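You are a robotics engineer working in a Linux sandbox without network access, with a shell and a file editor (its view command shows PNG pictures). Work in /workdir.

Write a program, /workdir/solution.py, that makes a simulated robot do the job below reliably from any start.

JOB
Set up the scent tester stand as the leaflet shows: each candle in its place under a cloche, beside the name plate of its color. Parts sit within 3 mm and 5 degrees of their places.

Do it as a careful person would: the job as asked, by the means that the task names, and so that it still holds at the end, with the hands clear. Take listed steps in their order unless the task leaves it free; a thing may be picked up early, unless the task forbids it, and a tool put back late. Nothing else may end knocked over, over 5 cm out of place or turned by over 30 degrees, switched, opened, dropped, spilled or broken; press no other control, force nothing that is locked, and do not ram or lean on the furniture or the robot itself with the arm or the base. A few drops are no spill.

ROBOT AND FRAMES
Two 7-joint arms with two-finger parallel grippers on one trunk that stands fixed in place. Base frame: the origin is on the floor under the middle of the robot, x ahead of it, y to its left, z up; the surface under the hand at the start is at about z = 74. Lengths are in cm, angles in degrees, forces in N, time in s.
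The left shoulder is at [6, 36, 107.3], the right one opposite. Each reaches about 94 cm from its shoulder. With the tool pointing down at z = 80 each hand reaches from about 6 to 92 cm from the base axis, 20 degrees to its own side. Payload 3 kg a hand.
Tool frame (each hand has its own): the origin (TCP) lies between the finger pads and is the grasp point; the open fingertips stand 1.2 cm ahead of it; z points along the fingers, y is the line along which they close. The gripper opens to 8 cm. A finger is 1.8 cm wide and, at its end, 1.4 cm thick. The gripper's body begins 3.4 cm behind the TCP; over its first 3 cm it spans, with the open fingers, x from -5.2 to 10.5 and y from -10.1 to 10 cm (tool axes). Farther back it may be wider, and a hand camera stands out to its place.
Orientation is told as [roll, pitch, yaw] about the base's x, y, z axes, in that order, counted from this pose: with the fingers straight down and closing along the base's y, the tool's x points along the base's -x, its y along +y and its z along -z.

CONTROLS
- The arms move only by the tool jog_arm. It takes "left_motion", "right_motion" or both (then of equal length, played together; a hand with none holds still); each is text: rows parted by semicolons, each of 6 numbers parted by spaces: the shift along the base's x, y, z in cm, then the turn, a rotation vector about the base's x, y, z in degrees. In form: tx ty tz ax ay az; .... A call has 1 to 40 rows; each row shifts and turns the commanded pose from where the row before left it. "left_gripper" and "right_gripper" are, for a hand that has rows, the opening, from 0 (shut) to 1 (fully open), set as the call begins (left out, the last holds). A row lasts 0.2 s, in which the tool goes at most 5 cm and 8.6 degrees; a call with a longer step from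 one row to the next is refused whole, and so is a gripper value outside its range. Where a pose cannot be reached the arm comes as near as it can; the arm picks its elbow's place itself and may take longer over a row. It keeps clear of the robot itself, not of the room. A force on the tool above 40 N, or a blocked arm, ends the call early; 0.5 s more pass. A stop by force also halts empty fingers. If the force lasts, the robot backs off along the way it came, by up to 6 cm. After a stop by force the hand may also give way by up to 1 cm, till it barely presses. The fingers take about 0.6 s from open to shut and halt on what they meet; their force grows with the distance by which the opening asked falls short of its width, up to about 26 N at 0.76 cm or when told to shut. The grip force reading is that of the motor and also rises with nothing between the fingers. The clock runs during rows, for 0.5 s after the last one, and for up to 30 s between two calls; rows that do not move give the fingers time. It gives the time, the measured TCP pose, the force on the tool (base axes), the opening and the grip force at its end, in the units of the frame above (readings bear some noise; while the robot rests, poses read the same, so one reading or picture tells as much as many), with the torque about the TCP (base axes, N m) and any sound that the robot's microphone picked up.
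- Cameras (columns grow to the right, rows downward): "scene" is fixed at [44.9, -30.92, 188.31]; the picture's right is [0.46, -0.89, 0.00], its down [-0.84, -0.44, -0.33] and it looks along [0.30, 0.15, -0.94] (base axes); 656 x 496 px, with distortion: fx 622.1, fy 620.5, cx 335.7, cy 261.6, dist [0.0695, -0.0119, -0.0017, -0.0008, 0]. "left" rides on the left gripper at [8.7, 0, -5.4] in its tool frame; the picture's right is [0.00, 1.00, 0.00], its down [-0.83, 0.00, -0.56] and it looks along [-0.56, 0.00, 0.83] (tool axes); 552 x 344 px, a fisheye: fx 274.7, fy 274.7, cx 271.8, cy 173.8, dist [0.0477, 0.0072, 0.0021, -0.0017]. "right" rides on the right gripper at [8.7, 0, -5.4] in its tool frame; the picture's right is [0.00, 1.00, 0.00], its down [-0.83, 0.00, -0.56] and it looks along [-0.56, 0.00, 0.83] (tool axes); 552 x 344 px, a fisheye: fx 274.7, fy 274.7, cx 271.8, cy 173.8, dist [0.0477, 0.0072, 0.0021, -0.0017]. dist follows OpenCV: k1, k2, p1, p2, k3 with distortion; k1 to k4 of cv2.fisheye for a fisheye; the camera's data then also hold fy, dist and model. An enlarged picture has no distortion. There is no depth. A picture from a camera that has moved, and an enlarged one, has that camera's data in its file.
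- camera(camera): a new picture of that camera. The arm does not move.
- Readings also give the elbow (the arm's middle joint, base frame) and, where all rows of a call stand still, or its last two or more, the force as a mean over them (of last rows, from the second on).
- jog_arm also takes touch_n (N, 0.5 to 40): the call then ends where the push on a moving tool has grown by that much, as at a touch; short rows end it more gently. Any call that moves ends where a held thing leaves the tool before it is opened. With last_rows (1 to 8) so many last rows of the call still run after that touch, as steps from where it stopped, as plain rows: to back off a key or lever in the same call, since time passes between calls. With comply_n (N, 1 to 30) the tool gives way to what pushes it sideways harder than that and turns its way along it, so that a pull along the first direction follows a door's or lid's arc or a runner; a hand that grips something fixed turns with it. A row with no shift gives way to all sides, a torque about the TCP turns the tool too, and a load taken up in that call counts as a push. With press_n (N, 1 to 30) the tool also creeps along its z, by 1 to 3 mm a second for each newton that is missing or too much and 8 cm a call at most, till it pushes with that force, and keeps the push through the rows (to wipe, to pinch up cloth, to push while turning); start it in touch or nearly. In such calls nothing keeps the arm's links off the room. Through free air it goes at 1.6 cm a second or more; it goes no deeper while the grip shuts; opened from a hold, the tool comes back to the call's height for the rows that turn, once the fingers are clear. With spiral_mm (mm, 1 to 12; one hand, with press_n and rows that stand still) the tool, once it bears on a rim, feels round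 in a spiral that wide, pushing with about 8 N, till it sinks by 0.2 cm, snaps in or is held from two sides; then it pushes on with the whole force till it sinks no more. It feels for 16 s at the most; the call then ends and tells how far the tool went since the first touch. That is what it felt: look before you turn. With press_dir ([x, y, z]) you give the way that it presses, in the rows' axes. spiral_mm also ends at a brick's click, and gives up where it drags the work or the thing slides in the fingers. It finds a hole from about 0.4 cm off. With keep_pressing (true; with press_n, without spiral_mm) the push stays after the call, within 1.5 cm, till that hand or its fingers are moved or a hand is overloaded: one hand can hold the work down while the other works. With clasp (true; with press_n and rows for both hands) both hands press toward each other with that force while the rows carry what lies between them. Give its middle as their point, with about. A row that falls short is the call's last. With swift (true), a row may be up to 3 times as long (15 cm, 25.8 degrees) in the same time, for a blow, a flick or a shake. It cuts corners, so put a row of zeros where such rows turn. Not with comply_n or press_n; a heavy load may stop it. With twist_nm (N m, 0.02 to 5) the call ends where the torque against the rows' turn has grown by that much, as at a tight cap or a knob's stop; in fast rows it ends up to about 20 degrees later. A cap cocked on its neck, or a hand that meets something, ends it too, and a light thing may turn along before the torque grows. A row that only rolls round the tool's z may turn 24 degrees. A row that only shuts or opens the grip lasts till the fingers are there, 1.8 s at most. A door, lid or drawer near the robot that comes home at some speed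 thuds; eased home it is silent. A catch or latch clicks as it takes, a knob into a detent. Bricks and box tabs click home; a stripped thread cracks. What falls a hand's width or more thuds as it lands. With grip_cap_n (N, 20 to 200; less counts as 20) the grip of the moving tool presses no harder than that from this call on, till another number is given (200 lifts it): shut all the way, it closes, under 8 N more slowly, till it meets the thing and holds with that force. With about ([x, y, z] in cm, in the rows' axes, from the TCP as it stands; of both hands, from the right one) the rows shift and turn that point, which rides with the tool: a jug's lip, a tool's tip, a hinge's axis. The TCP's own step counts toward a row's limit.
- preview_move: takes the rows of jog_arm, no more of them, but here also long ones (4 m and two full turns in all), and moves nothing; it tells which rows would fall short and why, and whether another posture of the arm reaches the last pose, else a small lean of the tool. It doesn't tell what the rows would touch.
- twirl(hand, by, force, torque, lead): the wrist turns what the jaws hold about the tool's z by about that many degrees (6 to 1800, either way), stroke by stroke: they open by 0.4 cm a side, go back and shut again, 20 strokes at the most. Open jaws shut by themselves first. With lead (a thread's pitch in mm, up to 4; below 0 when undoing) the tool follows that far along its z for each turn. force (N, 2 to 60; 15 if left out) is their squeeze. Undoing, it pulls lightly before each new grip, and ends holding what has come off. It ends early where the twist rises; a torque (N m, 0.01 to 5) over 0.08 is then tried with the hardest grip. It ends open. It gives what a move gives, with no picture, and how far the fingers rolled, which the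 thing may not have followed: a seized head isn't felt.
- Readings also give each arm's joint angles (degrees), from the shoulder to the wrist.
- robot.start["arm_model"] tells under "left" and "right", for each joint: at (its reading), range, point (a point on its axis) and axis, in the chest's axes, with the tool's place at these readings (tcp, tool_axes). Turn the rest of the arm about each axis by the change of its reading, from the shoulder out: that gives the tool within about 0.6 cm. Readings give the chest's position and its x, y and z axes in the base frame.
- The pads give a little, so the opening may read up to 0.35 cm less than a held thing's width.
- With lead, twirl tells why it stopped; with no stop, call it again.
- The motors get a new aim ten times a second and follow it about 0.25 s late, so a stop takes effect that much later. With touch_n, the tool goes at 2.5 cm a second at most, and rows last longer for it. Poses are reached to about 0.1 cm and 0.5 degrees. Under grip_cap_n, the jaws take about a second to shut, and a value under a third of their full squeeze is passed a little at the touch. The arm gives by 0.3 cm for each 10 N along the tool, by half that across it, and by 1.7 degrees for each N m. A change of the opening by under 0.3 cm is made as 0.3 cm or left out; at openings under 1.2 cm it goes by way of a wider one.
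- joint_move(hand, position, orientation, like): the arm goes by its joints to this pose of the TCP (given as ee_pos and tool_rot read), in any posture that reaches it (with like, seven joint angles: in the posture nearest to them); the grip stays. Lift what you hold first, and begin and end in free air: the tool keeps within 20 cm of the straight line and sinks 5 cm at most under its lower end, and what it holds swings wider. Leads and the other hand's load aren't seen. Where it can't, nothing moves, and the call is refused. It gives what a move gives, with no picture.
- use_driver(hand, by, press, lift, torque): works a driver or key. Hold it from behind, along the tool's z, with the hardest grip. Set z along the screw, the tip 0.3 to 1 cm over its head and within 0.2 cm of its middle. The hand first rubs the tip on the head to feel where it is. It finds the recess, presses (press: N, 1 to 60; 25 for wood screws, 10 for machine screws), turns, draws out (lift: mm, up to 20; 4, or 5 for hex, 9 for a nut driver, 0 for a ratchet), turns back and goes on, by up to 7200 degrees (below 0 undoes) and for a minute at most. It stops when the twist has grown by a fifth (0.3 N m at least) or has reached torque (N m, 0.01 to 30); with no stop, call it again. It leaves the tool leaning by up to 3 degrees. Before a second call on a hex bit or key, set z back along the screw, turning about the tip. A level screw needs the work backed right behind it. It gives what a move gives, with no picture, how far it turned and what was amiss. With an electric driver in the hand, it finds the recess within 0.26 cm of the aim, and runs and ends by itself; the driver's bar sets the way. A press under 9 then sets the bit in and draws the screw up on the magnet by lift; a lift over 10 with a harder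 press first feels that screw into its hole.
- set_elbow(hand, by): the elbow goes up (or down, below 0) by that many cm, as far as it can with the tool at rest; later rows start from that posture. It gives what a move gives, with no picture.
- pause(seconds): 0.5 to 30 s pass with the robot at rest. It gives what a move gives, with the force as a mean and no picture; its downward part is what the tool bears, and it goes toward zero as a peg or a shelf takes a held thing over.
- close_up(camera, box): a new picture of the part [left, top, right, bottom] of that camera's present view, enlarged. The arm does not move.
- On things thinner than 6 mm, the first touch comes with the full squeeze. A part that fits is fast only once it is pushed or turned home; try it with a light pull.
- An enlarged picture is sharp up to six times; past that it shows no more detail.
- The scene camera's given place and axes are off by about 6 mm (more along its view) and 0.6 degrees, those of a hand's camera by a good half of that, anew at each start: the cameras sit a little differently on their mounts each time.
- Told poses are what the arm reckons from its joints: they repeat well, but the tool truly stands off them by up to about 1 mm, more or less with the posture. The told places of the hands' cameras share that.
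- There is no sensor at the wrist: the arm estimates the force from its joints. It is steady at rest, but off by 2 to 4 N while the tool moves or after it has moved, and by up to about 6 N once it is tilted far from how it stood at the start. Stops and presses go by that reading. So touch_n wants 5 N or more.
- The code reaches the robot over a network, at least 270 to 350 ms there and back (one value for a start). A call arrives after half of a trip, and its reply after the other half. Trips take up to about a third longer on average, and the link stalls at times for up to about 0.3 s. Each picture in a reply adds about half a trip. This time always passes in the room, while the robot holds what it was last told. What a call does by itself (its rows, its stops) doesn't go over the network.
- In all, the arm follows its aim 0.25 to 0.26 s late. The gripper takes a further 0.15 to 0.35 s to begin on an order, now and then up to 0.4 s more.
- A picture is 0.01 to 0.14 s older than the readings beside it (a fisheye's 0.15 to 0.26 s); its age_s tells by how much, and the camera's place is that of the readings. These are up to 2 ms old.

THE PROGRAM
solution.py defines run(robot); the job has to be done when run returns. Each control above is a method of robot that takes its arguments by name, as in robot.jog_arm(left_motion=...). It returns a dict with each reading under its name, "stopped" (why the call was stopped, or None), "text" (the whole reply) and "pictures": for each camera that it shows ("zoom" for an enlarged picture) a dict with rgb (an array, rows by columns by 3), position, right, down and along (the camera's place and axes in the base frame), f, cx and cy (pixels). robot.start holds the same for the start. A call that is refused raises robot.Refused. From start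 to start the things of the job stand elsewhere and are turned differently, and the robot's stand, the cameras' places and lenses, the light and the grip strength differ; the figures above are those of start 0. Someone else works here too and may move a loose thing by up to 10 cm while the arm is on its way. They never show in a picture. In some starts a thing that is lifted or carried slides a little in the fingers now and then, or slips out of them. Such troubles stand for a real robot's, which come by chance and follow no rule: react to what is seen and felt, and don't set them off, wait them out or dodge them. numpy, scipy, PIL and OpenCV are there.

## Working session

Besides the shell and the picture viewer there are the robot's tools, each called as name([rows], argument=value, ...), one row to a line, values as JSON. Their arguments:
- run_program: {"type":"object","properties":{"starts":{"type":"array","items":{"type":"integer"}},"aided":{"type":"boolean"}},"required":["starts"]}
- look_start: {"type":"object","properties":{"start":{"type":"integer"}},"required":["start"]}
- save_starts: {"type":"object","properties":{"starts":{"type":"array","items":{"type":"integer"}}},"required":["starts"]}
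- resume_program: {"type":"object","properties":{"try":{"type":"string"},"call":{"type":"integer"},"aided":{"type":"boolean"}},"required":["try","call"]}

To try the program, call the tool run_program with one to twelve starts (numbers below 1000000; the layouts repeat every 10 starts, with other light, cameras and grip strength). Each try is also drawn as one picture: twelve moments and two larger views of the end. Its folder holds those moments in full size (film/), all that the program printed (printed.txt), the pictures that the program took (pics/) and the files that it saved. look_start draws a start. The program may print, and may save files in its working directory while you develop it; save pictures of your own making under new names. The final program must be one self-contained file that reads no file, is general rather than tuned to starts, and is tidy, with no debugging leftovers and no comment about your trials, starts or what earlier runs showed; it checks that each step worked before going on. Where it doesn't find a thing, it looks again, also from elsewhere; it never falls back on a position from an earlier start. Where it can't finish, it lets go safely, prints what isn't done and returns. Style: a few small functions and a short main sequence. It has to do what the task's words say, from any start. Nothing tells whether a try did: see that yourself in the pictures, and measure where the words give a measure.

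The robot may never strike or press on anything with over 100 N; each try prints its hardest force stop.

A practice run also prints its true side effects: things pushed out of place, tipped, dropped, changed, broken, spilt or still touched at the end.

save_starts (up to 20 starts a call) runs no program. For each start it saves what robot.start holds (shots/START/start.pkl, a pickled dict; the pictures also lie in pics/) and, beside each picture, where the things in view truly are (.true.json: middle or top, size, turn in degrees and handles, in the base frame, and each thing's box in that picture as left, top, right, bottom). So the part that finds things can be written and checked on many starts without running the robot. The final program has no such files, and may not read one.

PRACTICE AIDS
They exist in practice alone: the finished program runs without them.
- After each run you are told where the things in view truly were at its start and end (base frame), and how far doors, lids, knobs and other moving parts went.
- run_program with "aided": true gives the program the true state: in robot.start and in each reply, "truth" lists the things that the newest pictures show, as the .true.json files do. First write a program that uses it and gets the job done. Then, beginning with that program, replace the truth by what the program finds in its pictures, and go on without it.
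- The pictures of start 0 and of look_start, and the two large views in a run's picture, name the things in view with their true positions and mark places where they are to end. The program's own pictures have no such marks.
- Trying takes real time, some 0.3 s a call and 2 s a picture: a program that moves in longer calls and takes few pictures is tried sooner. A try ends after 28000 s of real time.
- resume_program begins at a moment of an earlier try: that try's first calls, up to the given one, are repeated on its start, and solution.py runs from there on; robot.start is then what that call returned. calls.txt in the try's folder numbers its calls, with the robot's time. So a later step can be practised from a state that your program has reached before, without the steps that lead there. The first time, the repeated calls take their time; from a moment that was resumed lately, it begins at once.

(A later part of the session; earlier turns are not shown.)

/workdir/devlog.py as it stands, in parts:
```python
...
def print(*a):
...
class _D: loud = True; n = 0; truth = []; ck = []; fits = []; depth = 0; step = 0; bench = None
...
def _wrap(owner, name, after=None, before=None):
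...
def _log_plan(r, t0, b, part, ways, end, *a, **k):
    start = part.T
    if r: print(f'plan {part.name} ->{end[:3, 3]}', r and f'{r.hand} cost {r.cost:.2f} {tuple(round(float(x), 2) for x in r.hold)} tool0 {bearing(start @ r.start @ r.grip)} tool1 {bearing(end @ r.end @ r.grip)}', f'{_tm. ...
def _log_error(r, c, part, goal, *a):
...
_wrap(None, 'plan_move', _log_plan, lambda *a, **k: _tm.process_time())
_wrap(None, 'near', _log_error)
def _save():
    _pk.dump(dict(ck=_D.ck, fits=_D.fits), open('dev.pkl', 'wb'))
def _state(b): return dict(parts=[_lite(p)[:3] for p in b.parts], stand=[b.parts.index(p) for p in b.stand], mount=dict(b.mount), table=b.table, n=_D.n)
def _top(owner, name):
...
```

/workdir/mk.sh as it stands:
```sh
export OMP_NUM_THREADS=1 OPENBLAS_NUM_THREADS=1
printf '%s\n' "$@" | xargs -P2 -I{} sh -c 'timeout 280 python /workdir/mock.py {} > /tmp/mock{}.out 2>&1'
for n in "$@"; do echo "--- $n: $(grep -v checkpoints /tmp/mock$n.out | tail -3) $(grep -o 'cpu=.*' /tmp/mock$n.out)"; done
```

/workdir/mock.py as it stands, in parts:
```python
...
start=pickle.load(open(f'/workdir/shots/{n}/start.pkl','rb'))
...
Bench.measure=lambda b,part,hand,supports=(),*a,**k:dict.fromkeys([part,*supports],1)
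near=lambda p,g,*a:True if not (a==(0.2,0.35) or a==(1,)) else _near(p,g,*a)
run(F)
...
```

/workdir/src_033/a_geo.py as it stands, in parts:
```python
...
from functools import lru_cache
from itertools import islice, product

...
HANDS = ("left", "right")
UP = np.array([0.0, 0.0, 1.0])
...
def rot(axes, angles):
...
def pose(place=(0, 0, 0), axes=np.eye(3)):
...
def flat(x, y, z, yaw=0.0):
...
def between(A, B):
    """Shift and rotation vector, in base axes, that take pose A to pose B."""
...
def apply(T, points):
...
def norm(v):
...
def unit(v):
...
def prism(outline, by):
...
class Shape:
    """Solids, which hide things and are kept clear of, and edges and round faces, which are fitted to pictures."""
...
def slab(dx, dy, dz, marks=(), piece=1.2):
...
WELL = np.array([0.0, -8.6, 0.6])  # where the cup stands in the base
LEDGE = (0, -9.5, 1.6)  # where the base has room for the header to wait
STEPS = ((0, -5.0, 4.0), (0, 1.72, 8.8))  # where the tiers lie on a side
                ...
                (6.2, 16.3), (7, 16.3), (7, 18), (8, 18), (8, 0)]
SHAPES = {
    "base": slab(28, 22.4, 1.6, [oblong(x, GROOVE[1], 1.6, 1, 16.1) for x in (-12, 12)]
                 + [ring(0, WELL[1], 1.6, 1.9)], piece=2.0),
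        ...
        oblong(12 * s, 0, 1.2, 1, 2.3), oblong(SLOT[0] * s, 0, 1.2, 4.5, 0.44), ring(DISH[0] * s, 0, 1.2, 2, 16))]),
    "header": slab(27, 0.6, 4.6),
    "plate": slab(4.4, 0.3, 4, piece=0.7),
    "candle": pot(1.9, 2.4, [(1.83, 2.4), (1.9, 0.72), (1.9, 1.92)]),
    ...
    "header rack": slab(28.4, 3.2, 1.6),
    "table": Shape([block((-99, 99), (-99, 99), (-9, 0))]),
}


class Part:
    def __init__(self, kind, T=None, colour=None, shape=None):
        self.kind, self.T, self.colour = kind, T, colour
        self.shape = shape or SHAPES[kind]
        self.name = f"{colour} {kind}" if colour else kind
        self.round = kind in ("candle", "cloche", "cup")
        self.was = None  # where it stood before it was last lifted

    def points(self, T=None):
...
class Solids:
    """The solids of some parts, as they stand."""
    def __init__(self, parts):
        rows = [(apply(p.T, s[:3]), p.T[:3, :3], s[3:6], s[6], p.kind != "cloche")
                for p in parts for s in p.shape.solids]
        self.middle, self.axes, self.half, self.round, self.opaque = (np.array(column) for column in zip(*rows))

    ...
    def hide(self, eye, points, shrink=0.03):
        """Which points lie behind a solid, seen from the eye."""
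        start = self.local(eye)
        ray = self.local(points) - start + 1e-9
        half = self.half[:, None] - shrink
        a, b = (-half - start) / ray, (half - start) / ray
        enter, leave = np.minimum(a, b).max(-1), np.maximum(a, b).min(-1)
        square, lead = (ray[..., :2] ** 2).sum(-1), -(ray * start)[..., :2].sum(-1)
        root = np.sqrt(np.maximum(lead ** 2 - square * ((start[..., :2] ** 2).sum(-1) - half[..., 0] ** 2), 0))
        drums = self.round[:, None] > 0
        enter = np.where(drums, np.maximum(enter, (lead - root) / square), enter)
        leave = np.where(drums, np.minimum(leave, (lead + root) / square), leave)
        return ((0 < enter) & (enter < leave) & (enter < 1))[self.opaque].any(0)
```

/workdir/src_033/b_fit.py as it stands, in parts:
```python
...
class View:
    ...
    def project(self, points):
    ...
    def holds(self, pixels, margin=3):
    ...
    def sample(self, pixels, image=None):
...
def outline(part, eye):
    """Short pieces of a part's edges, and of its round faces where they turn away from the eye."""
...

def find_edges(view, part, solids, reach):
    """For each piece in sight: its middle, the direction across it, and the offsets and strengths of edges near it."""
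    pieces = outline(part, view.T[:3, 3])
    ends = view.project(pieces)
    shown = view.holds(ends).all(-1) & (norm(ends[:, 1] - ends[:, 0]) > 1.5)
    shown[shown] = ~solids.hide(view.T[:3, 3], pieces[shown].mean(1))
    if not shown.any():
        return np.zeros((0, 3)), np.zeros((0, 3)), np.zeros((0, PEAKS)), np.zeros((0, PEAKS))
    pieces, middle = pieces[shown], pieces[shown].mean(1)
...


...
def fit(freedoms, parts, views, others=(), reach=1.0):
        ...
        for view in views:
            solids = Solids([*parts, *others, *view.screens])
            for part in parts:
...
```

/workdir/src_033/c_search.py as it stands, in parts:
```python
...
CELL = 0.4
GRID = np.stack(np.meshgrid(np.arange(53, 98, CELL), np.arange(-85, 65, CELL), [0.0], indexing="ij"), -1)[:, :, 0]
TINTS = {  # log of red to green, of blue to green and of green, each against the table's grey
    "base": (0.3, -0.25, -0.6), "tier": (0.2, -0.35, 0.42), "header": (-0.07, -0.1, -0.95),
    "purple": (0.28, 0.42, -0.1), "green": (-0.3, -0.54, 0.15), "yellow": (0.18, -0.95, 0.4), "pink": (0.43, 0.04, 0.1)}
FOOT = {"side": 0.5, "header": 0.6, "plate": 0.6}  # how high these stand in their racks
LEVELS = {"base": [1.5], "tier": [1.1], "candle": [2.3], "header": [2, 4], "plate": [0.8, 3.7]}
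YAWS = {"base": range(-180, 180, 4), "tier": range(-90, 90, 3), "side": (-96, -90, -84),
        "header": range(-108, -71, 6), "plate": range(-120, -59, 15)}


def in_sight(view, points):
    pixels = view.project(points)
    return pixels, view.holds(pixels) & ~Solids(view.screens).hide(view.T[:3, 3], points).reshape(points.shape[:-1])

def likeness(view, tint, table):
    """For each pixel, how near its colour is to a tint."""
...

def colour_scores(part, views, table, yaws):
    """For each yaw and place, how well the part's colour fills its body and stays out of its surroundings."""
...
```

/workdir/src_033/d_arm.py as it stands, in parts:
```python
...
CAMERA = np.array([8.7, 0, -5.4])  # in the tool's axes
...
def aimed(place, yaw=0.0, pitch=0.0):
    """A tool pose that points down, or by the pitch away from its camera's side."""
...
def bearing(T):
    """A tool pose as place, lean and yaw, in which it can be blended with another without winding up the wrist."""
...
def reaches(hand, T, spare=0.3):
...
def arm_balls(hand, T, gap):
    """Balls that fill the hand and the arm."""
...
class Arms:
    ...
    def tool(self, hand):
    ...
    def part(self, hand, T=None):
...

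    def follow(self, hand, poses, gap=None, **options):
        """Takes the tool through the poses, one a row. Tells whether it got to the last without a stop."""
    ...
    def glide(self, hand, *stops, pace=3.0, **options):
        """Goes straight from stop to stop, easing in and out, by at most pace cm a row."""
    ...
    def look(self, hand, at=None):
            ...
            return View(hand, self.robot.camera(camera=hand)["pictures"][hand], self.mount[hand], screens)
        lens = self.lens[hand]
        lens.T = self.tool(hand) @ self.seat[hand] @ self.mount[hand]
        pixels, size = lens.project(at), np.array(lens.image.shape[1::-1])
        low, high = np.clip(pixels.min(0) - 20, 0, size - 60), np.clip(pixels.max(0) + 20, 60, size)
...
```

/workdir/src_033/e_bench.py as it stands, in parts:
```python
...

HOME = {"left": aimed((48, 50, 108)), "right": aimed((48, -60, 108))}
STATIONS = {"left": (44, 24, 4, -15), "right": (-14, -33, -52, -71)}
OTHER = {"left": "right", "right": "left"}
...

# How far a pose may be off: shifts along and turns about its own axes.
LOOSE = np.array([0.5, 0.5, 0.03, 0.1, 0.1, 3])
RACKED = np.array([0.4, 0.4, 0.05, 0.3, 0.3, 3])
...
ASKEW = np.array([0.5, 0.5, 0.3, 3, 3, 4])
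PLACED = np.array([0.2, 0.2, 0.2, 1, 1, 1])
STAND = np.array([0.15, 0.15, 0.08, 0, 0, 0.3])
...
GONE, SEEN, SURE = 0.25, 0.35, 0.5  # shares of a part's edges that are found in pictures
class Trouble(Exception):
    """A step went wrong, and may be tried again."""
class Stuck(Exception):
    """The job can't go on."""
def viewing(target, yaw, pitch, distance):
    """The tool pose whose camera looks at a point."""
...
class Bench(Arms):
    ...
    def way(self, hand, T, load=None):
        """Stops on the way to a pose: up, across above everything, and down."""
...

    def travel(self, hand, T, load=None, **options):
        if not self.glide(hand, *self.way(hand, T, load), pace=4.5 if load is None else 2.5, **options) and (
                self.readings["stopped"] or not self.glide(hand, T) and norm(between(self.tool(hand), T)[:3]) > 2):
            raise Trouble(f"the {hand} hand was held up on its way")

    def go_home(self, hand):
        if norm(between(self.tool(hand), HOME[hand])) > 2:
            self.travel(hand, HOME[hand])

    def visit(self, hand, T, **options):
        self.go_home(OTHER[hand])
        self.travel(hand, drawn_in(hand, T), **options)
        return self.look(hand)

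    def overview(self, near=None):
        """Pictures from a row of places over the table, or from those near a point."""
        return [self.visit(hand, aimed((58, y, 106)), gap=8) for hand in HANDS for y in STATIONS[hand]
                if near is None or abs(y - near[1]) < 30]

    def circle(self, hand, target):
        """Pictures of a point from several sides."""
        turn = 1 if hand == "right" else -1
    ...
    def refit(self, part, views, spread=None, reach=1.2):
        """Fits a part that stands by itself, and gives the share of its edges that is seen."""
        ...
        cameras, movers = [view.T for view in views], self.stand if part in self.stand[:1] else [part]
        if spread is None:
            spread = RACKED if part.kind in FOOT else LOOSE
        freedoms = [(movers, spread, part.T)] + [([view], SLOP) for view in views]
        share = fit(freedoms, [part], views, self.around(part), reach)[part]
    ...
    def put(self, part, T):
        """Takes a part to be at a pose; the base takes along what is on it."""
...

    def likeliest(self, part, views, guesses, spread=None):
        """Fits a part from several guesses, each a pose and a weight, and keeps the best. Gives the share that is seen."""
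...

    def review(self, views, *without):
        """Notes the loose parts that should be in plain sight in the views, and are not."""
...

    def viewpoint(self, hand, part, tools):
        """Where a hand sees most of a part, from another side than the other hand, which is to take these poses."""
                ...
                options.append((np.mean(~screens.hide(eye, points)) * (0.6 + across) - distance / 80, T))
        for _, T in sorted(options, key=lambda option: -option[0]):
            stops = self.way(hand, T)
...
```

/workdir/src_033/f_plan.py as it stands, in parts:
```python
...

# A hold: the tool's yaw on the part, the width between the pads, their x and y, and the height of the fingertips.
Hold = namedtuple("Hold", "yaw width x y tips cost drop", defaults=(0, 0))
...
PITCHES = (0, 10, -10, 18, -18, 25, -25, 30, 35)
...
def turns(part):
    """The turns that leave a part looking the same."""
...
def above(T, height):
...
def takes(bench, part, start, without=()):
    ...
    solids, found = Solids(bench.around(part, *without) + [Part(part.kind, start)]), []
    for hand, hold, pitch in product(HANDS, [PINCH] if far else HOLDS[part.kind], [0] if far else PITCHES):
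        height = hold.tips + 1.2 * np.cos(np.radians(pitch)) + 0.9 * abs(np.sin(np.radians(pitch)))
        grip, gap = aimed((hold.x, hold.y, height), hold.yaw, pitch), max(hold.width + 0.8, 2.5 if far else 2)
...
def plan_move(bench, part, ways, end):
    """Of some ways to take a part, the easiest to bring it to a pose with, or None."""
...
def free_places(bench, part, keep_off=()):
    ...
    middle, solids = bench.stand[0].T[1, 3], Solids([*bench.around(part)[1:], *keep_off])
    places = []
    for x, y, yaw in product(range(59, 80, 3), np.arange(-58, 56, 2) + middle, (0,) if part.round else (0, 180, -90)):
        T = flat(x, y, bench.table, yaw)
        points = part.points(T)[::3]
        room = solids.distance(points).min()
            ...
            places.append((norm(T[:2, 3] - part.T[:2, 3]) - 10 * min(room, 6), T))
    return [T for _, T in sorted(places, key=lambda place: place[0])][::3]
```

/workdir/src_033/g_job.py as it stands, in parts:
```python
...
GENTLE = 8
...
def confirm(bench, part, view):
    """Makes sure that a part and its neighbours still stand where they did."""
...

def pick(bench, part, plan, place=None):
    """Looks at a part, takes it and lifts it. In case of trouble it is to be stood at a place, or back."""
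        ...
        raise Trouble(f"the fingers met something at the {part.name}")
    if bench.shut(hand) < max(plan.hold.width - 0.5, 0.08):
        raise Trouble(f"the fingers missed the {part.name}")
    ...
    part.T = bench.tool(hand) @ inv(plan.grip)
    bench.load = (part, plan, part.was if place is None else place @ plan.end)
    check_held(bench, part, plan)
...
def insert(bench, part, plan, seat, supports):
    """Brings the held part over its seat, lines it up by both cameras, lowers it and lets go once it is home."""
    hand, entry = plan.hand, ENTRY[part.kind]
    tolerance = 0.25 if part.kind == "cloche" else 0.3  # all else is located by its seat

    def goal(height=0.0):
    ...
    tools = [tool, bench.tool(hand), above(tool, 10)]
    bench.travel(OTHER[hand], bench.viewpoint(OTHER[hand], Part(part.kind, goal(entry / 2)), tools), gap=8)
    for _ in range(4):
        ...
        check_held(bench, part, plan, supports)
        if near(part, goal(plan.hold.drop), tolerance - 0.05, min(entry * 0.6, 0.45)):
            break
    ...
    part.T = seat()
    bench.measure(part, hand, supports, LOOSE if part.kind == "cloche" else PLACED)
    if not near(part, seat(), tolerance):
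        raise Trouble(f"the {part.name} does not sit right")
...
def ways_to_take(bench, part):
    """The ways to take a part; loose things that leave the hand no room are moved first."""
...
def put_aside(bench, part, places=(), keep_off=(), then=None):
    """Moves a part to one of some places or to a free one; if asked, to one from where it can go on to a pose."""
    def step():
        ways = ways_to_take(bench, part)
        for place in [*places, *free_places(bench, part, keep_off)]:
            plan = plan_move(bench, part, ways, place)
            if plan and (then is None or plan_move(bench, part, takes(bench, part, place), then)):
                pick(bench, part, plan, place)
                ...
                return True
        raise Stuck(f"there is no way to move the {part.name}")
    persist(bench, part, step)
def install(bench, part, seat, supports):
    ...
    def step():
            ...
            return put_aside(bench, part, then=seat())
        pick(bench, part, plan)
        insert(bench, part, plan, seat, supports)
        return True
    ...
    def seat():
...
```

```bash
cd /workdir
python - <<'E'
import re
def sub(f,a,b,n=1):
    s=open('src/'+f).read(); assert s.count(a)>=1,(f,a); assert n==0 or s.count(a)==n,(f,a,s.count(a)); open('src/'+f,'w').write(s.replace(a,b))
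f='a_geo.py'
sub(f,'LEDGE = (0, -9.5, 1.6)','LEDGE = (0, -10.1, 1.6)')
sub(f,'''SHAPES = {
''','''HEADER_OUTLINE = [(-13.5, 4.6), (-13.5, 0), (-12.5, 0), (-12.5, 1.4), (-11.5, 1.4), (-11.5, 0), (11.5, 0), (11.5, 1.4),
                  (12.5, 1.4), (12.5, 0), (13.5, 0), (13.5, 4.6)]
LABEL = [(-2, 1.95), (2, 1.95), (2, 3.4), (-2, 3.4)]
SHAPES = {
''')
sub(f,'''slab(27, 0.6, 4.6),''','''Shape(slab(27, 0.6, 4.6).solids, prism([(x, -0.3, z) for x, z in HEADER_OUTLINE], (0, 0.6, 0))),''')
sub(f,'''slab(4.4, 0.3, 4, piece=0.7),''','''slab(4.4, 0.3, 4, [np.insert(LABEL, 1, y, axis=1) for y in (-0.15, 0.15)], piece=0.7),''')
sub(f,'''(-9, 0))]),
}
''','''(-9, 0))]),
}
LYING = {kind: pose((0, -back, up), rot("x", -90))  # how these lie once they have fallen over
         for kind, back, up in (("plate", 2, 0.15), ("candle", 1.2, 1.9), ("cloche", 2.5, 2.41))}


def lies(T):
    return T[2, 2] < 0.7
''')
sub(f,'''        rows = [(apply(p.T, s[:3]), p.T[:3, :3], s[3:6], s[6], p.kind != "cloche")
                for p in parts for s in p.shape.solids]
        self.middle, self.axes, self.half, self.round, self.opaque = (np.array(column) for column in zip(*rows))''',
'''        rows = [(apply(p.T, s[:3]), p.T[:3, :3], s[3:6], s[6]) for p in parts for s in p.shape.solids]
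        self.middle, self.axes, self.half, self.round = (np.array(column) for column in zip(*rows))''')
sub(f,'[self.opaque].any(0)','.any(0)')
sub(f,'''        self.was = None''','''        self.clear = kind == "cloche"
        self.was = None''')
f='b_fit.py'
sub(f,'Solids([*parts, *others, *view.screens])','Solids([part for part in parts if not part.clear] + [*others, *view.screens])')
sub(f,'''def find_edges(''','''def insight(view, part, solids):
    """How firmly the edges that a view would show fix a part's place, as a matrix."""
    eye = view.T[:3, 3]
    pieces = outline(part, eye)
    middle = pieces.mean(1)
    shown = view.holds(view.project(middle)) & ~solids.hide(eye, middle)
    across = np.cross(pieces[:, 1] - pieces[:, 0], unit(middle - eye))[shown]
    return across.T @ unit(across)


def find_edges(''')
E
cat ev.py | head -40; cat dv.py | head -50
```

```text
"""offline re-evaluation of logged measure fits against truth"""
from fv import *
import re
def cases(run,kind):
    out=[]; k=0
    for l in open(rundir(run)+'/log.txt'):
        if 'jog' in l and 'gap' in l and float(l.split()[-1])>10 and k>=0 and l.split('gap')[0].count('[') and False: pass
        m=re.search(r'f(\d+) measure (.*?) at .* sh (.*) gap (\S+) dT=\[(.*?)\]',l)
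        if m and kind in m[2]:
            d=np.array(m[5].split(),float); f=dev(run)['fits'][int(m[1])]
            if norm(d)>1.5: continue
            h=SHAPES[kind].solids[:,2]+SHAPES[kind].solids[:,5]; H={'cloche':6.5}.get(kind,h.max())
            out.append(dict(run=run,i=int(m[1]),true=apply(f['after'][0],[0,0,H/2])-d,H=H,two=len(f['views'])>1,held=len(f['freedoms'][0])==4-0 or float(m[4])<1.8,gap=float(m[4]),d=d))
    return out
def upright(T,H): c=apply(T,[0,0,H/2]); return flat(c[0],c[1],c[2]-H/2,yaw_of(T))
"""dev helpers"""
import pickle, json, glob, time, sys
import numpy as np, cv2
for f in sorted(glob.glob('/workdir/src/*.py')): exec(compile(open(f).read(),f,'exec'),globals())
import vt
np.set_printoptions(precision=3,suppress=True,linewidth=160)
def draw(view,parts,others=(),k=2,gain=1.5,box=None):
    im=np.clip(cv2.resize(view.lens['rgb'][:,:,::-1],None,fx=k,fy=k,interpolation=cv2.INTER_CUBIC)*float(gain),0,255).astype(np.uint8)
    S=Solids([*parts,*others,*view.screens])
    for p in parts:
        pc=outline(p,view.T[:3,3])
        if not len(pc): continue
        pc=pc[~S.hide(view.T[:3,3],pc.mean(1))]
        pc=np.stack([pc[:,0]*.8+pc[:,1]*.2,pc[:,0]*.2+pc[:,1]*.8],1)
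        for a,b in np.clip((view.project(pc)+.5)*k-.5,-9999,9999):
            cv2.line(im,tuple((a*16).astype(int)),tuple((b*16).astype(int)),(255,255,0),1,cv2.LINE_AA,4)
    if box: im=im[box[1]*k:box[3]*k,box[0]*k:box[2]*k]
    return im
def truth(n): return json.load(open(glob.glob(f'/workdir/shots/{n%10}/pics/*scene.true.json')[0]))
def tp(T): return np.r_[T[:3,3],Rotation.from_matrix(T[:3,:3]).as_euler('xyz',degrees=True)]
def ortho(v,T,O,U,V,ur,vr,s=60,gain=1.5,step=1):
    u=np.arange(ur[0],ur[1],1/s); w=np.arange(vr[1],vr[0],-1/s)
    P=apply(T,np.array(O,float)+u[None,:,None]*np.array(U,float)+w[:,None,None]*np.array(V,float))
    m=v.project(P).astype(np.float32)
    im=cv2.remap(v.lens['rgb'][:,:,::-1].copy(),m[...,0],m[...,1],cv2.INTER_CUBIC)
    im=np.clip(im*float(gain),0,255).astype(np.uint8)
    for a in np.arange(np.ceil(ur[0]),ur[1],step):
        x=int(round((a-ur[0])*s)); cv2.putText(im,f'{a:g}',(x-5,12),0,0.4,(0,255,255),1)
        for b in np.arange(np.ceil(vr[0]),vr[1],step):
            y=int(round((vr[1]-b)*s)); cv2.drawMarker(im,(x,y),(255,255,0),cv2.MARKER_CROSS,4,1)
    for b in np.arange(np.ceil(vr[0]),vr[1],step): cv2.putText(im,f'{b:g}',(0,int((vr[1]-b)*s)+4),0,0.4,(0,255,255),1)
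    return im
def tpart(n,name,kind,k=0):
    t=[t for t in truth(n)['things'] if name in t['name']][k]
    return Part(kind,flat(*t['centre'][:2],t['foot_top_z'][0]-.08,t['yaw']))
def dimfit(make,p0,sig,cases,reach=.4,iters=4,slop=(.06,.06,.06,.05,.05,.05)):
    """cases: list of (parts[(part,spread)], views, others). shape params fitted jointly; returns params"""
    p=np.array(p0,float)
    for it in range(iters):
        sh=make(p); d=[]
        for k in range(len(p)):
            q=p.copy(); q[k]+=1e-4; s2=make(q)
            d.append((np.r_[s2.pieces.mean(1),s2.skin[0]]-np.r_[sh.pieces.mean(1),sh.skin[0]])/1e-4)
        d=np.array(d); mids=np.r_[sh.pieces.mean(1),sh.skin[0]]
        cols=len(p)+sum(6*len(c[0])+6*len(c[1]) for c in cases); rows=[]; at=len(p); upd=[]
        for parts,views,others in cases:
            for part,_ in parts: part.shape=sh
            pa={part:at+6*i for i,(part,_) in enumerate(parts)}; at+=6*len(parts)
            upd+=[(part,pa[part],np.array(s)) for part,s in parts]
            for v in views:
```

```bash
cd /workdir && cat > ed.py <<'E'
def sub(f,a,b,n=1):
    s=open('/workdir/src/'+f).read(); assert s.count(a)==n,(f,a,s.count(a)); open('/workdir/src/'+f,'w').write(s.replace(a,b))
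def span(f,a,z,b):
    """replace from the start of a up to (not including) z"""
    s=open('/workdir/src/'+f).read(); assert s.count(a)==1,(f,a,s.count(a)); i=s.index(a); j=s.index(z,i+1) if z else len(s); open('/workdir/src/'+f,'w').write(s[:i]+b+s[j:])
E
python - <<'E'
from ed import *
f='c_search.py'
span(f,'FOOT = {','def in_sight','''FOOT = {"side": 0.5, "header": 0.6, "plate": 0.6}  # how high these stand in their racks
LEVELS = {"base": [1.5], "tier": [1.1], "candle": [2.3], "header": [2.6, 4.6], "plate": [1.4, 4.3], "lying plate": [0.25]}
YAWS = {"base": range(0, 180, 4), "tier": range(-90, 90, 3), "side": (-96, -90, -84), "header": range(-108, -71, 6),
        "plate": range(-120, -59, 15), "lying plate": range(0, 90, 10), "lying candle": range(0, 360, 20),
        "lying cloche": range(0, 360, 20)}
ALIKE = {"base": (0, 180), "lying plate": (0, 90, 180, 270)}  # turns that only a close fit tells apart


''')
span(f,'def colour_scores',None,'''def colour_scores(model, views, level, yaws):
    """For each yaw and place, how well a part's colour fills its body and stays out of its surroundings."""
    images = [likeness(view, TINTS[model.colour or model.kind], level) for view in views]
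    steps = np.arange(-45, 46) * CELL
    patch = np.stack(np.meshgrid(steps, steps, [0.0], indexing="ij"), -1)[:, :, 0]
    scores, heights = np.zeros((len(yaws), *GRID.shape[:2])), LEVELS[posture(model.kind, model.T)]
    for height in heights:
        sights = [in_sight(view, GRID + (level + height) * UP) for view in views]
        votes = sum(view.sample(pixels, image) * shown for view, image, (pixels, shown) in zip(views, images, sights))
        votes = votes / (sum(shown for _, shown in sights) + 0.3)
        for score, yaw in zip(scores, yaws):
            away = Solids([Part(model.kind, flat(0, 0, -height, yaw) @ model.T)]).distance(patch).reshape(patch.shape[:2])
            inside, around = away < 0.2, (away > 0.5) & (away < 1.7)
            score += cv2.filter2D(votes, -1, inside / inside.sum() - around / around.sum(), borderType=0)
    return scores / len(heights)


def edge_scores(model, views, level, yaws, area):
    """For each yaw and each place in an area, how well the pictures' edges run along a part's outline."""
    scores, counts = np.zeros((2, len(yaws), *GRID.shape[:2]))
    for view in views:
        dy, dx = np.gradient(np.log(view.image + 15), axis=(0, 1))
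        xx, xy, yy = (cv2.GaussianBlur(a.sum(-1), (0, 0), 0.8) for a in (dx * dx, dx * dy, dy * dy))
        grain = np.dstack([yy - xx, -2 * xy]) / (xx + yy + model.shape.faint ** 2)[..., None]
        shown = in_sight(view, GRID + (level + 3) * UP)[1] & area
        for (k, yaw), i, j in product(enumerate(yaws), *(range(0, size, 20) for size in area.shape)):
            tile = np.s_[i:i + 20, j:j + 20]
            if shown[tile].any():
                middle = GRID[tile].mean((0, 1))
                pieces = outline(Part(model.kind, flat(*middle[:2], level, yaw) @ model.T), view.T[:3, 3])
                run = np.diff(view.project(pieces), axis=1)[:, 0]
                angle, weight = 2 * np.arctan2(run[:, 1], run[:, 0]), shown[tile] * norm(run).sum()
                found = view.sample(view.project(GRID[tile][:, :, None] - middle + pieces.mean(1)), grain)
                scores[k][tile] += weight * (found * np.c_[np.cos(angle), np.sin(angle)]).sum(-1).mean(-1)
                counts[k][tile] += weight
    return scores / (counts + 30)


def search(model, views, level, others, near=None):
    """The likeliest poses, with scores, of a part that rests like the model on the others at some level, near a point."""
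    under, over = (Solids(others).distance(GRID + (level + z) * UP).reshape(GRID.shape[:2]) for z in (-0.3, 1.5))
    area = (under < 0) & (over > 1.3) & (near is None or norm((GRID - near)[..., :2]) < 14)
    name, hits = posture(model.kind, model.T), []
    yaws = YAWS.get(name, [-90])
    scores = colour_scores(model, views, level, yaws) if name in LEVELS else edge_scores(model, views, level, yaws, area)
    scores *= area
    for _ in range(2):
        k, i, j = np.unravel_index(scores.argmax(), scores.shape)
        if scores.max() > 0.15:
            hits += [(flat(*GRID[i, j, :2], level, yaws[k] + turn) @ model.T, scores.max()) for turn in ALIKE.get(name, [0])]
        scores[:, norm(GRID - GRID[i, j]) < 3] = 0
    return hits
''')
f='a_geo.py'
sub(f,'''    return T[2, 2] < 0.7
''','''    return T[2, 2] < 0.7


def posture(kind, T):
    return f"lying {kind}" if lies(T) else kind
''')
sub(f,'''        self.was = None  # where it stood before it was last lifted''','''        self.route = []  # where it was last lifted from, and where it was bound''')
sub(f,'from itertools import islice, product','from itertools import product')
f='d_arm.py'
sub(f,'''    def follow(self''','''    def lens_at(self, hand, T):
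        """A hand's view, without a new picture, for its tool at a pose."""
        self.lens[hand].T = T @ self.seat[hand] @ self.mount[hand]
        return self.lens[hand]

    def follow(self''')
sub(f,'''        lens = self.lens[hand]
        lens.T = self.tool(hand) @ self.seat[hand] @ self.mount[hand]
''','''        lens = self.lens_at(hand, self.tool(hand))
''')
f='e_bench.py'
sub(f,'HOME = {"left": aimed((48, 50, 108)), "right": aimed((48, -60, 108))}','HOME = {"left": aimed((56, 55, 108)), "right": aimed((56, -66, 108))}')
sub(f,'''PLACED = ''','''FALLEN = np.array([0.5, 0.5, 0.1, 2, 2, 8])
PLACED = ''')
sub(f,'# How far a pose may be off: shifts along and turns about its own axes.','# How far a pose may be off: shifts along and turns about x, y and z.')
span(f,'    def travel(self','    def go_home','''    def travel(self, hand, T, load=None, **options):
        """Takes a hand to a pose; an empty one sees to its elbow first, and again if it swings out on the way."""
        for _ in range(2):
            if load is None and self.askew(hand):
                self.unwind(hand)
            there = self.glide(hand, *self.way(hand, T, load), pace=4.5 if load is None else 2.5, **options)
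            if load is not None or self.readings["stopped"] or not self.askew(hand):
                break
        if not there and (self.readings["stopped"] or not self.glide(hand, T) and norm(between(self.tool(hand), T)[:3]) > 2):
            raise Trouble(f"the {hand} hand was held up on its way")

    def askew(self, hand):
        return abs(self.readings[f"{hand}_joint angles"][2]) > 50

    def unwind(self, hand):
        """Gives an arm, well away from the work, the posture that it began in."""
        self.glide(hand, *self.way(hand, HOME[hand]))
        self.readings = self.robot.joint_move(hand=hand, position=HOME[hand][:3, 3].tolist(), orientation=[0, 0, 0],
                                              like=list(self.robot.start[f"{hand}_joint angles"]))

''')
sub(f,'''        if spread is None:
            spread = RACKED if part.kind in FOOT else LOOSE
        freedoms = [(movers, spread, part.T)]''','''        if spread is None:
            spread = FALLEN if lies(part.T) else RACKED if part.kind in FOOT else LOOSE
        freedoms = [(movers, spread, pose(part.T[:3, 3]))]''')
span(f,'    def likeliest','    def review','''    def likeliest(self, part, views, guesses):
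        """Fits a part from guesses, each a pose, a weight and maybe a spread, and keeps the best. Gives its share."""
        best = (0, 0, part.T)
        for T, weight, *spread in guesses:
            self.put(part, T)
            share = self.refit(part, views, *spread)
            if share > SEEN and share * weight > best[0]:
                best = (share * weight, share, part.T)
        self.put(part, best[2])
        return best[1]

    def find(self, part, views, near=None):
        """Searches the views for a part, upright or, if it was lifted, fallen over. Gives the share of it that is seen."""
        others, hits = self.around(*self.stand if part in self.stand else [part]), []
        tops = [p for p in others if p.kind in ("base", "tier", "plate rack") and near is not None]
        levels = {self.table} | {round(p.T[2, 3] + 2 * p.shape.solids[0, 5], 1) for p in tops}
        upright = Part(part.kind, pose(FOOT.get(part.kind, 0) * UP), part.colour)
        for level in levels:
            if level == self.table or part.round:
                hits += search(upright, views, level, [p for p in others if part.round or "rack" not in p.kind], near)
            if part.route and part.kind in LYING:
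                hits += search(Part(part.kind, LYING[part.kind], part.colour), views, level, others, near)
        return self.likeliest(part, views, hits)

    def find_again(self, part):
        """Looks for a part where it stood or was bound, then round there, then from farther off, then everywhere."""
        near, solids = part.T[:3, 3] * [1, 1, 0] + self.table * UP, Solids(self.around(part))
        views = self.circle("left" if near[1] > 0 else "right", near)
        rests = [T for T in (part.T, *part.route) if solids.distance(part.points(T)).min() < 0.4]
        guesses = [(T, 1) for T in rests] + [(T, 0.85, ASKEW) for T in rests if part.route]
        best = (0, part.T)
        for attempt in (lambda: self.likeliest(part, views, guesses), lambda: self.find(part, views, near),
                        lambda: self.find(part, views + self.overview(near), near), lambda: self.find(part, self.overview())):
            if best[0] < SURE:
                best = max(best, (attempt(), part.T), key=lambda found: found[0])
        if not best[0]:
            raise Stuck(f"the {part.name} is not to be seen")
        self.put(part, best[1])
        self.review(views, part)

''')
span(f,'    def viewpoint','        for _, T in sorted(options','''    def viewpoint(self, hand, part, place, tools):
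        """Where a hand best sees what the other can't of a part at a place. The other is to take these poses."""
        worker = np.concatenate([arm_balls(OTHER[hand], T, 8) for T in tools])
        worker = worker[worker[:, 3] > 0.5][::2]
        there, solids = Part(part.kind, place), Solids(self.around())
        screens = Solids(self.around(part) + [self.part(OTHER[hand], tools[0])] + [there] * (not part.clear))
        known, options = np.eye(3) + insight(self.lens_at(OTHER[hand], tools[0]), there, screens) / 2, []
        for yaw, pitch, distance in product(range(-120, 121, 20), (10, 25, 40), (25, 33)):
            T = viewing(there.points().mean(0), yaw, pitch, distance)
            if reaches(hand, T):
                firmness = np.linalg.eigvalsh(known + insight(self.lens_at(hand, T), there, screens))
                options.append((np.log(firmness) @ [1, 0.3, 0] - distance / 50, T))
''')
f='f_plan.py'
span(f,'# A hold:','Plan = ','''# A hold: the tool's yaw on the part, the width between the pads, their x and y, and the height of the fingertips;
# what it costs, how far the part is let fall into its seat, and the pitches that the tool may have.
Hold = namedtuple("Hold", "yaw width x y tips cost drop pitches", defaults=(0, 0, (0, 10, -10, 18, -18, 25, -25, 30, 35)))
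HOLDS = {
    "side": [Hold(90, 0.9, 0, y, 7, (1.7 - y) / 2) for y in (1.7, 0.3)],
    "tier": [Hold(0, 5.8, x, 0, 0.25, abs(x) / 5) for x in (0, -2, 2, -4, 4)],
    "header": [Hold(yaw, 0.6, 0, 0, tips, tips) for yaw in (0, 180) for tips in (1, 2.4)],
    "plate": [Hold(yaw, width, 0, 0, tips, 1.5 * tips) for yaw, width in ((0, 0.3), (180, 0.3), (90, 4.4))
              for tips in (1.1, 1.8, 2.5)] + [Hold(90, 4.4, 0, 0, 3.45, 7, 0.7)],
    "candle": [Hold(0, 3.8, 0, 0, 0.7)],
    "cloche": [Hold(0, 1.54, 0, 0, 4.9)],
    "cup": [Hold(0, 3.6, 0, 0, 1.2)],
    "lying plate": [Hold(90, 4.4, 0, -1.4, 2.43, 0, 0.7, [45]), Hold(90, 4.4, 0, -1.12, 1.1, pitches=[90, -90])],
    "lying candle": [Hold(0, 3.8, 0, 0, 0.7, pitches=[40, 45, 90, -90])],
    "lying cloche": [Hold(0, 1.54, 0, 0, 4.9, pitches=[35, 45, 90, -90])],
}
PINCH = Hold(0, 0.6, 12.2, 0, 2.2, pitches=[0])  # on the near end of a header that is too far off for upright fingers
''')
sub(f,'Hold(90, 4.4, 0, -1.12, 1.1, pitches=[90, -90])]','Hold(90, 4.4, 0, -1.12, 1.1, pitches=[90]),\n                    Hold(270, 4.4, 0, -1.12, 1.1, pitches=[-90])]')
sub(f,'''    for hand, hold, pitch in product(HANDS, [PINCH] if far else HOLDS[part.kind], [0] if far else PITCHES):
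''','''    holds = [PINCH] if far else HOLDS[posture(part.kind, start)]
    for hand, (hold, pitch) in product(HANDS, [(hold, pitch) for hold in holds for pitch in hold.pitches]):
''')
sub(f,'''    places = []
    for x, y, yaw in product(range(59, 80, 3), np.arange(-58, 56, 2) + middle, (0,) if part.round else (0, 180, -90)):
        T = flat(x, y, bench.table, yaw)
''','''    rest, places = LYING[part.kind] if lies(part.T) else np.eye(4), []
    yaws = [0] if part.round and not lies(part.T) else [0, 180, -90]
    for x, y, yaw in product(range(59, 80, 3), np.arange(-58, 56, 2) + middle, yaws):
        T = flat(x, y, bench.table, yaw) @ rest
''')
sub(f,'key=lambda place: place[0])][::3]','key=lambda place: place[0])][::4]')
f='g_job.py'
span(f,'def pick(','    if bench.shut','''def pick(bench, part, plan, goal):
    """Looks at a part that is bound for a pose, takes it and lifts it."""
    hand = plan.hand
    confirm(bench, part, bench.visit(hand, above(part.T @ plan.start @ plan.grip, 12), gap=plan.gap,
                                     grip_cap_n=30 if part.kind in ("side", "tier") else 20))
    T, part.route = part.T @ plan.start @ plan.grip, [part.T, goal @ plan.end]
    touch = {} if plan.hold is PINCH else {"touch_n": GENTLE}
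    there = bench.glide(hand, above(T, 3.5), pace=1.5) and bench.glide(hand, above(T, -0.2 * lies(part.T)), pace=0.4, **touch)
    if not there and norm(between(bench.tool(hand), T)[:3]) > 0.4:
        raise Trouble(f"the fingers met something at the {part.name}")
''')
sub(f,'bench.load = (part, plan, part.was if place is None else place @ plan.end)','bench.load = (part, plan, part.route[plan.hold is PINCH])')
sub(f,'''bench.viewpoint(OTHER[hand], Part(part.kind, goal(entry / 2)), tools)''','''bench.viewpoint(OTHER[hand], part, goal(entry / 2), tools)''')
sub(f,'''    tolerance = 0.25 if part.kind == "cloche" else 0.3  # all else is located by its seat
''','''    located = not (part.clear or plan.hold.drop)  # by its seat, once it is down
''')
sub(f,'near(part, goal(plan.hold.drop), tolerance - 0.05, min(entry * 0.6, 0.45))','near(part, goal(plan.hold.drop), 0.45 if located else 0.2, min(entry * 0.6, 0.45))')
sub(f,'''LOOSE if part.kind == "cloche" else PLACED)
    if not near(part, seat(), tolerance):''','''LOOSE if part.clear else PLACED)
    if not near(part, seat(), 0.25 if part.clear else 0.3):''')
sub(f,'raise Stuck(f"there is no way to move the {part.name}")','raise Trouble(f"there is no way to move the {part.name}")')
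sub(f,'''    def step():
        plan = plan_move(bench, part, ways_to_take(bench, part), seat())
''','''    def step():
        if not part.round and any(near(part, seat() @ turn, 0.3) for turn in turns(part)):
            return True
        plan = plan_move(bench, part, ways_to_take(bench, part), seat())
''')
sub(f,'''        pick(bench, part, plan)
''','''        pick(bench, part, plan, seat())
''')
E
grep -n "score_map\|PITCHES\|\.was" src/*.py mock.py devlog.py t7.py | cut -c1-140
```

```text
(no output)
```

```bash
cd /workdir && python - <<'E'
s=open('devlog.py').read()
s=s.replace("for x in r.hold)}","for x in r.hold[:7])}")
s=s.replace("_wrap(None, 'near', _log_error)","""_wrap(None, 'near', _log_error)
_wrap(Bench, 'travel', lambda r, c, b, hand, T, *a, **k: print(f'     #{_D.n} q {hand[0]} {np.round(b.readings[hand + "_joint angles"])} at {bearing(T).round()}') if _D.verbose else None)
_wrap(Bench, 'unwind', lambda r, c, b, hand: print(f'  #{_D.n} UNWIND {hand} {c} -> {b.readings[hand + "_joint angles"]}'), lambda b, hand: b.readings[hand + "_joint angles"])
_wrap(Bench, 'viewpoint', lambda r, c, b, hand, part, place, *a: print(f'  view {part.name} {hand} eye {(apply(r, CAMERA) - place[:3, 3]).round()} {bearing(r).round()}'))""")
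open('devlog.py','w').write(s)
E
sh mk.sh 0 1 2 3 4 5 6 7 8 9; grep -h "view " /tmp/mock2/log.txt | sed 's/  */ /g'; grep -c '!' /tmp/mock?/log.txt
```

```text
Still running in the background as job /tmp/bash_jobs.1000/60e128f233b5 (pid 8264).
```

```bash
cat /tmp/bash_jobs.1000/60e128f233b5/stdout | cut -c1-150; cat /tmp/bash_jobs.1000/60e128f233b5/stderr | tail -5
```

```text
--- 0: Trying again: the right hand has no view of the pink candle.
Trying again: the right hand has no view of the pink candle.
Not finished: the pink candle could not be moved. In place: base, side, side, tier, tier, header, green plate, purple plate, pink plate, yellow plate,
--- 1: Trying again: the right hand has no view of the pink candle.
Trying again: the right hand has no view of the pink candle.
Not finished: the pink candle could not be moved. In place: base, side, side, tier, tier, header, green plate, purple plate, pink plate, yellow plate,
--- 2: Trying again: the right hand has no view of the pink candle.
Trying again: the right hand has no view of the pink candle.
Not finished: the pink candle could not be moved. In place: base, side, side, tier, tier, header, green plate, purple plate, pink plate, yellow plate,
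--- 3: Trying again: the right hand has no view of the pink candle.
Trying again: the right hand has no view of the pink candle.
Not finished: the pink candle could not be moved. In place: base, side, side, tier, tier, header, green plate, purple plate, pink plate, yellow plate,
--- 4: The stand is set up. 
--- 5: Trying again: the right hand has no view of the pink candle.
Trying again: the right hand has no view of the pink candle.
Not finished: the pink candle could not be moved. In place: base, side, side, tier, tier, header, green plate, purple plate, pink plate, yellow plate,
--- 6: Trying again: the right hand has no view of the green candle.
Trying again: the right hand has no view of the green candle.
Not finished: the green candle could not be moved. In place: base, side, side, tier, tier, header, green plate, purple plate, pink plate, yellow plate
--- 7: Trying again: the right hand has no view of the pink candle.
Trying again: the right hand has no view of the pink candle.
Not finished: the pink candle could not be moved. In place: base, side, side, tier, tier, header, green plate, purple plate, pink plate, yellow plate,
--- 8: Trying again: the right hand has no view of the pink candle.
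Trying again: the right hand has no view of the pink candle.
Not finished: the pink candle could not be moved. In place: base, side, side, tier, tier, header, green plate, purple plate, pink plate, yellow plate,
--- 9: The stand is set up. 
 view green candle right eye [ -5. -29. 15.] [ 81. 7. 92. 0. -40. 80.]
 view purple candle right eye [ 4. -25. 23.] [ 71. 10. 96. -0. -25. 100.]
Trying again: the right hand has no view of the pink candle.
Trying again: the right hand has no view of the pink candle.
Trying again: the right hand has no view of the pink candle.
Trying again: the right hand has no view of the pink candle.
Trying again: the right hand has no view of the pink candle.
Trying again: the right hand has no view of the pink candle.
Trying again: the right hand has no view of the pink candle.
/tmp/mock0/log.txt:1
/tmp/mock1/log.txt:1
/tmp/mock2/log.txt:1
/tmp/mock3/log.txt:1
/tmp/mock4/log.txt:1
/tmp/mock5/log.txt:1
/tmp/mock6/log.txt:1
/tmp/mock7/log.txt:1
/tmp/mock8/log.txt:4
/tmp/mock9/log.txt:1
```

```bash
cd /workdir; grep -h "view \|^plan\|!" /tmp/mock2/log.txt | sed 's/  */ /g;s/\[ /[/g;s/ \]/]/g;s/\.0\b//g' | awk '!s[$0]++' | cut -c1-170 | head -32; grep -h '!' /tmp/mock8/log.txt;  grep -h "plan pink candle" runs/033*/log.txt | sed 's/  */ /g' | cut -c1-170 | head -4
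```

```text
plan cloche ->[71. -31.27 73.93] right cost 2.93 (0, 1.54, 0, 0, 4.9, 0, 0) tool0 [59.06 -25.23 80.03 0. 0. 14.52] tool1 [71. -31.27 80.03 0. 0. 0.] 1.4s
 !near right (np.float64(-0.4000295169653812), 'base', array([66.2, -10. , 76.3]))
plan header ->[56.7 -9.27 75.53] right cost 4.16 (0, 0.6, 12.2, 0, 2.2, 0, 0) tool0 [90.88 -21.18 77.91 24. -0. -90.34] tool1 [56.7 -21.47 78.93 0. 0. -90.] 0.0s
plan green candle ->[84.83 25.98 74.53] left cost 2.21 (0, 3.8, 0, 0, 0.7, 0, 0) tool0 [62.67 14.93 75.97 0. -10. -14.93] tool1 [84.83 25.98 76.57 0. -10. -12.24] 0.9s
 view green candle right eye [-5. -29. 15.] [81. 7. 92. 0. -40. 80.]
plan purple candle ->[68.24 25.18 74.53] left cost 1.82 (0, 3.8, 0, 0, 0.7, 0, 0) tool0 [73.49 15.48 75.83 0. 0. -45.51] tool1 [68.24 25.18 76.43 0. 0. -12.24] 0.8s
 view purple candle right eye [4. -25. 23.] [71. 10. 96. -0. -25. 100.]
plan pink candle ->[82.51 45.08 74.53] left cost 1.98 (0, 3.8, 0, 0, 0.7, 0, 0) tool0 [56.48 7.86 75.83 0. 0. 74.69] tool1 [82.51 45.08 76.43 0. 0. 13.98] 0.9s
Trying again: the right hand has no view of the pink candle.
plan pink candle ->[82.51 45.08 74.53] left cost 1.98 (0, 3.8, 0, 0, 0.7, 0, 0) tool0 [56.48 7.86 75.83 0. 0. 74.69] tool1 [82.51 45.08 76.43 0. 0. 13.98] 0.8s
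  !near right (np.float64(-0.3999836362905626), 'base', array([70.5, -9.1, 76.3]))
  !near right (np.float64(-0.3999836362905626), 'base', array([ 63.5, -10.5,  76.3]))
  !near right (np.float64(-0.3999836362905626), 'base', array([ 59.8, -13.5,  76.3]))
  !near right (np.float64(-0.3999836362905626), 'base', array([ 58.2, -18. ,  76.3]))
plan pink candle ->[ 70.55 -22.19 83.91] right cost 4.41 (0.0, 3.8, 0.0, 0.0, 0.8, 0.0, 0.0) tool0 [ 60.61 4.45 76.22 0.02 -24.98 -44.99] tool1 [ 70.55 -22.19 86.18 -0.01
plan pink candle ->[ 70.53 -17.66 83.92] right cost 4.49 (0.0, 3.8, 0.0, 0.0, 0.8, 0.0, 0.0) tool0 [ 56.46 7.81 76.23 0.04 -24.98 -60.15] tool1 [ 70.53 -17.67 86.19 0.08 
plan pink candle ->[ 70.53 -17.66 83.92] right cost 4.54 (0.0, 3.8, 0.0, 0.0, 0.8, 0.0, 0.0) tool0 [ 56.35 7.93 76.87 4.42 -27.05 -61.61] tool1 [ 70.53 -17.67 86.19 0.08 
plan pink candle ->[ 70.36 -23.9 83.93] right cost 4.48 (0.0, 3.8, 0.0, 0.0, 0.8, 0.0, 0.0) tool0 [ 60.51 2.34 76.23 0.03 -24.97 -59.69] tool1 [ 70.37 -23.89 86.2 -0.01 -
```

```bash
cd /workdir; sed -i 's/a==(0.2,0.35) or a==(1,))/a==(0.2,0.35) or a==(1,) or a==(0.3,))/' mock.py; time sh mk.sh 2 8;  grep -h "view \|^plan\|!" /tmp/mock2/log.txt | sed 's/  */ /g;s/\[ /[/g;s/ \]/]/g;s/\.0\b//g;s/->\[[^]]*\]//;s/tool0 \[[^]]*\]//' | awk '!s[$0]++' | cut -c1-170; grep -h '!' /tmp/mock8/log.txt | grep -v base;  grep checkp /tmp/mock2/log.txt | grep -o "cpu.*"
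```

```text
--- 2: The stand is set up. 
--- 8: The stand is set up. 
plan cloche  right cost 2.93 (0, 1.54, 0, 0, 4.9, 0, 0)  tool1 [71. -31.27 80.03 0. 0. 0.] 1.5s
 !near right (np.float64(-0.4000295169653812), 'base', array([66.2, -10. , 76.3]))
plan header  right cost 4.16 (0, 0.6, 12.2, 0, 2.2, 0, 0)  tool1 [56.7 -21.47 78.93 0. 0. -90.] 0.0s
plan side  right cost 2.84 (90, 0.9, 0, 0.3, 7, 0.7, 0)  tool1 [69.3 2.73 82.85 -0. -18. -0.] 0.1s
 view side left eye [13. 20. 18.] [77. 14. 95. -0. -40. -120.]
plan side  right cost 2.80 (90, 0.9, 0, 0.3, 7, 0.7, 0)  tool1 [69.3 -21.27 82.85 -0. -18. -0.] 0.0s
 view side left eye [7. 29. 22.] [74. -2. 98. 0. -40. -100.]
plan tier  left cost 1.82 (0, 5.8, 0, 0, 0.25, 0, 0)  tool1 [64. -9.27 79.88 0. 0. -90.] 0.1s
 view tier right eye [13. -22. 22.] [72. -22. 100. -0. -25. 120.]
plan tier  left cost 1.55 (0, 5.8, 0, 0, 0.25, 0, 0)  tool1 [70.72 -9.27 84.68 0. 0. -90.] 0.1s
 view tier right eye [-23. -19. 15.] [56. -22. 100. -0. -40. 40.]
plan header  right cost 1.71 (180, 0.6, 0, 0, 1, 1, 0)  tool1 [75.6 -9.27 91.53 0. 0. 90.] 0.0s
 view header left eye [-28. 10. 16.] [57. -3. 108. -0. -40. -20.]
plan green plate  left cost 4.94 (90, 4.4, 0, 0, 1.8, 2.7, 0)  tool1 [64. -12.07 81.97 0. -10. -0.] 0.1s
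 view green plate right eye [13. -22. 23.] [72. -25. 101. -0. -25. 120.]
plan purple plate  left cost 3.66 (0, 0.3, 0, 0, 1.1, 1.65, 0)  tool1 [64. -6.47 81.13 0. 0. -90.] 0.1s
 view purple plate right eye [-15. -26. 16.] [54. -24. 97. -0. -40. 60.]
plan pink plate  left cost 4.31 (90, 4.4, 0, 0, 1.1, 1.65, 0)  tool1 [70.72 -12.07 86.15 -0. -18. -0.] 0.1s
 view pink plate right eye [13. -22. 23.] [78. -25. 106. -0. -25. 120.]
plan yellow plate  left cost 9.32 (90, 4.4, 0, 0, 3.45, 7, 0.7)  tool1 [70.72 -6.47 88.42 0. -10. -0.] 0.2s
 view yellow plate right eye [13. -22. 23.] [78. -19. 106. -0. -25. 120.]
plan green candle  right cost 3.91 (0, 3.8, 0, 0, 0.7, 0, 0)  tool1 [64. -17.57 81.15 0. -18. 30.] 0.7s
 view green candle left eye [9. 16. 29.] [69. -9. 104. -0. -10. -120.]
plan purple candle  left cost 3.96 (0, 3.8, 0, 0, 0.7, 0, 0)  tool1 [64. -0.97 81.15 0. -18. -30.] 0.5s
 view purple candle right eye [9. -16. 29.] [69. -9. 104. 0. -10. 120.]
plan pink candle  right cost 4.67 (0, 3.8, 0, 0, 0.7, 0, 0)  tool1 [70.72 -17.57 86. -0. -25. 30.] 0.5s
 view pink candle left eye [4. 25. 23.] [73. -3. 106. 0. -25. -100.]
plan yellow candle  left cost 4.46 (0, 3.8, 0, 0, 0.7, 0, 0)  tool1 [70.72 -0.97 86. 0. -25. -30.] 0.2s
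 view yellow candle right eye [9. -16. 29.] [75. -9. 109. 0. -10. 120.]
plan cloche  right cost 3.05 (0, 1.54, 0, 0, 4.9, 0, 0)  tool1 [64. -17.57 85.73 0. 0. 15.] 1.2s
 view cloche left eye [5. 29. 18.] [67. 2. 100. 0. -40. -100.]
plan cloche  right cost 3.30 (0, 1.54, 0, 0, 4.9, 0, 0)  tool1 [64. -0.97 85.87 -0. -10. 30.] 1.2s
 view cloche left eye [4. 22. 14.] [66. 11. 97. 0. -40. -100.]
plan cloche  right cost 3.00 (0, 1.54, 0, 0, 4.9, 0, 0)  tool1 [70.72 -17.57 90.53 0. 0. 15.] 0.5s
 view cloche left eye [5. 29. 18.] [74. 2. 105. 0. -40. -100.]
plan cloche  right cost 3.08 (0, 1.54, 0, 0, 4.9, 0, 0)  tool1 [70.72 -0.97 90.53 0. 0. -0.] 0.6s
 view cloche left eye [-5. 29. 18.] [67. 18. 105. -0. -40. -80.]
plan cup  right cost 3.15 (0, 3.6, 0, 0, 1.2, 0, 0)  tool1 [58.2 -9.27 77.2 0. -25. -15.] 0.1s
 view cup left eye [4. 25. 23.] [61. 6. 97. 0. -25. -100.]
cpu=57
real	1m2.706s
user	1m59.755s
sys	0m0.124s
```

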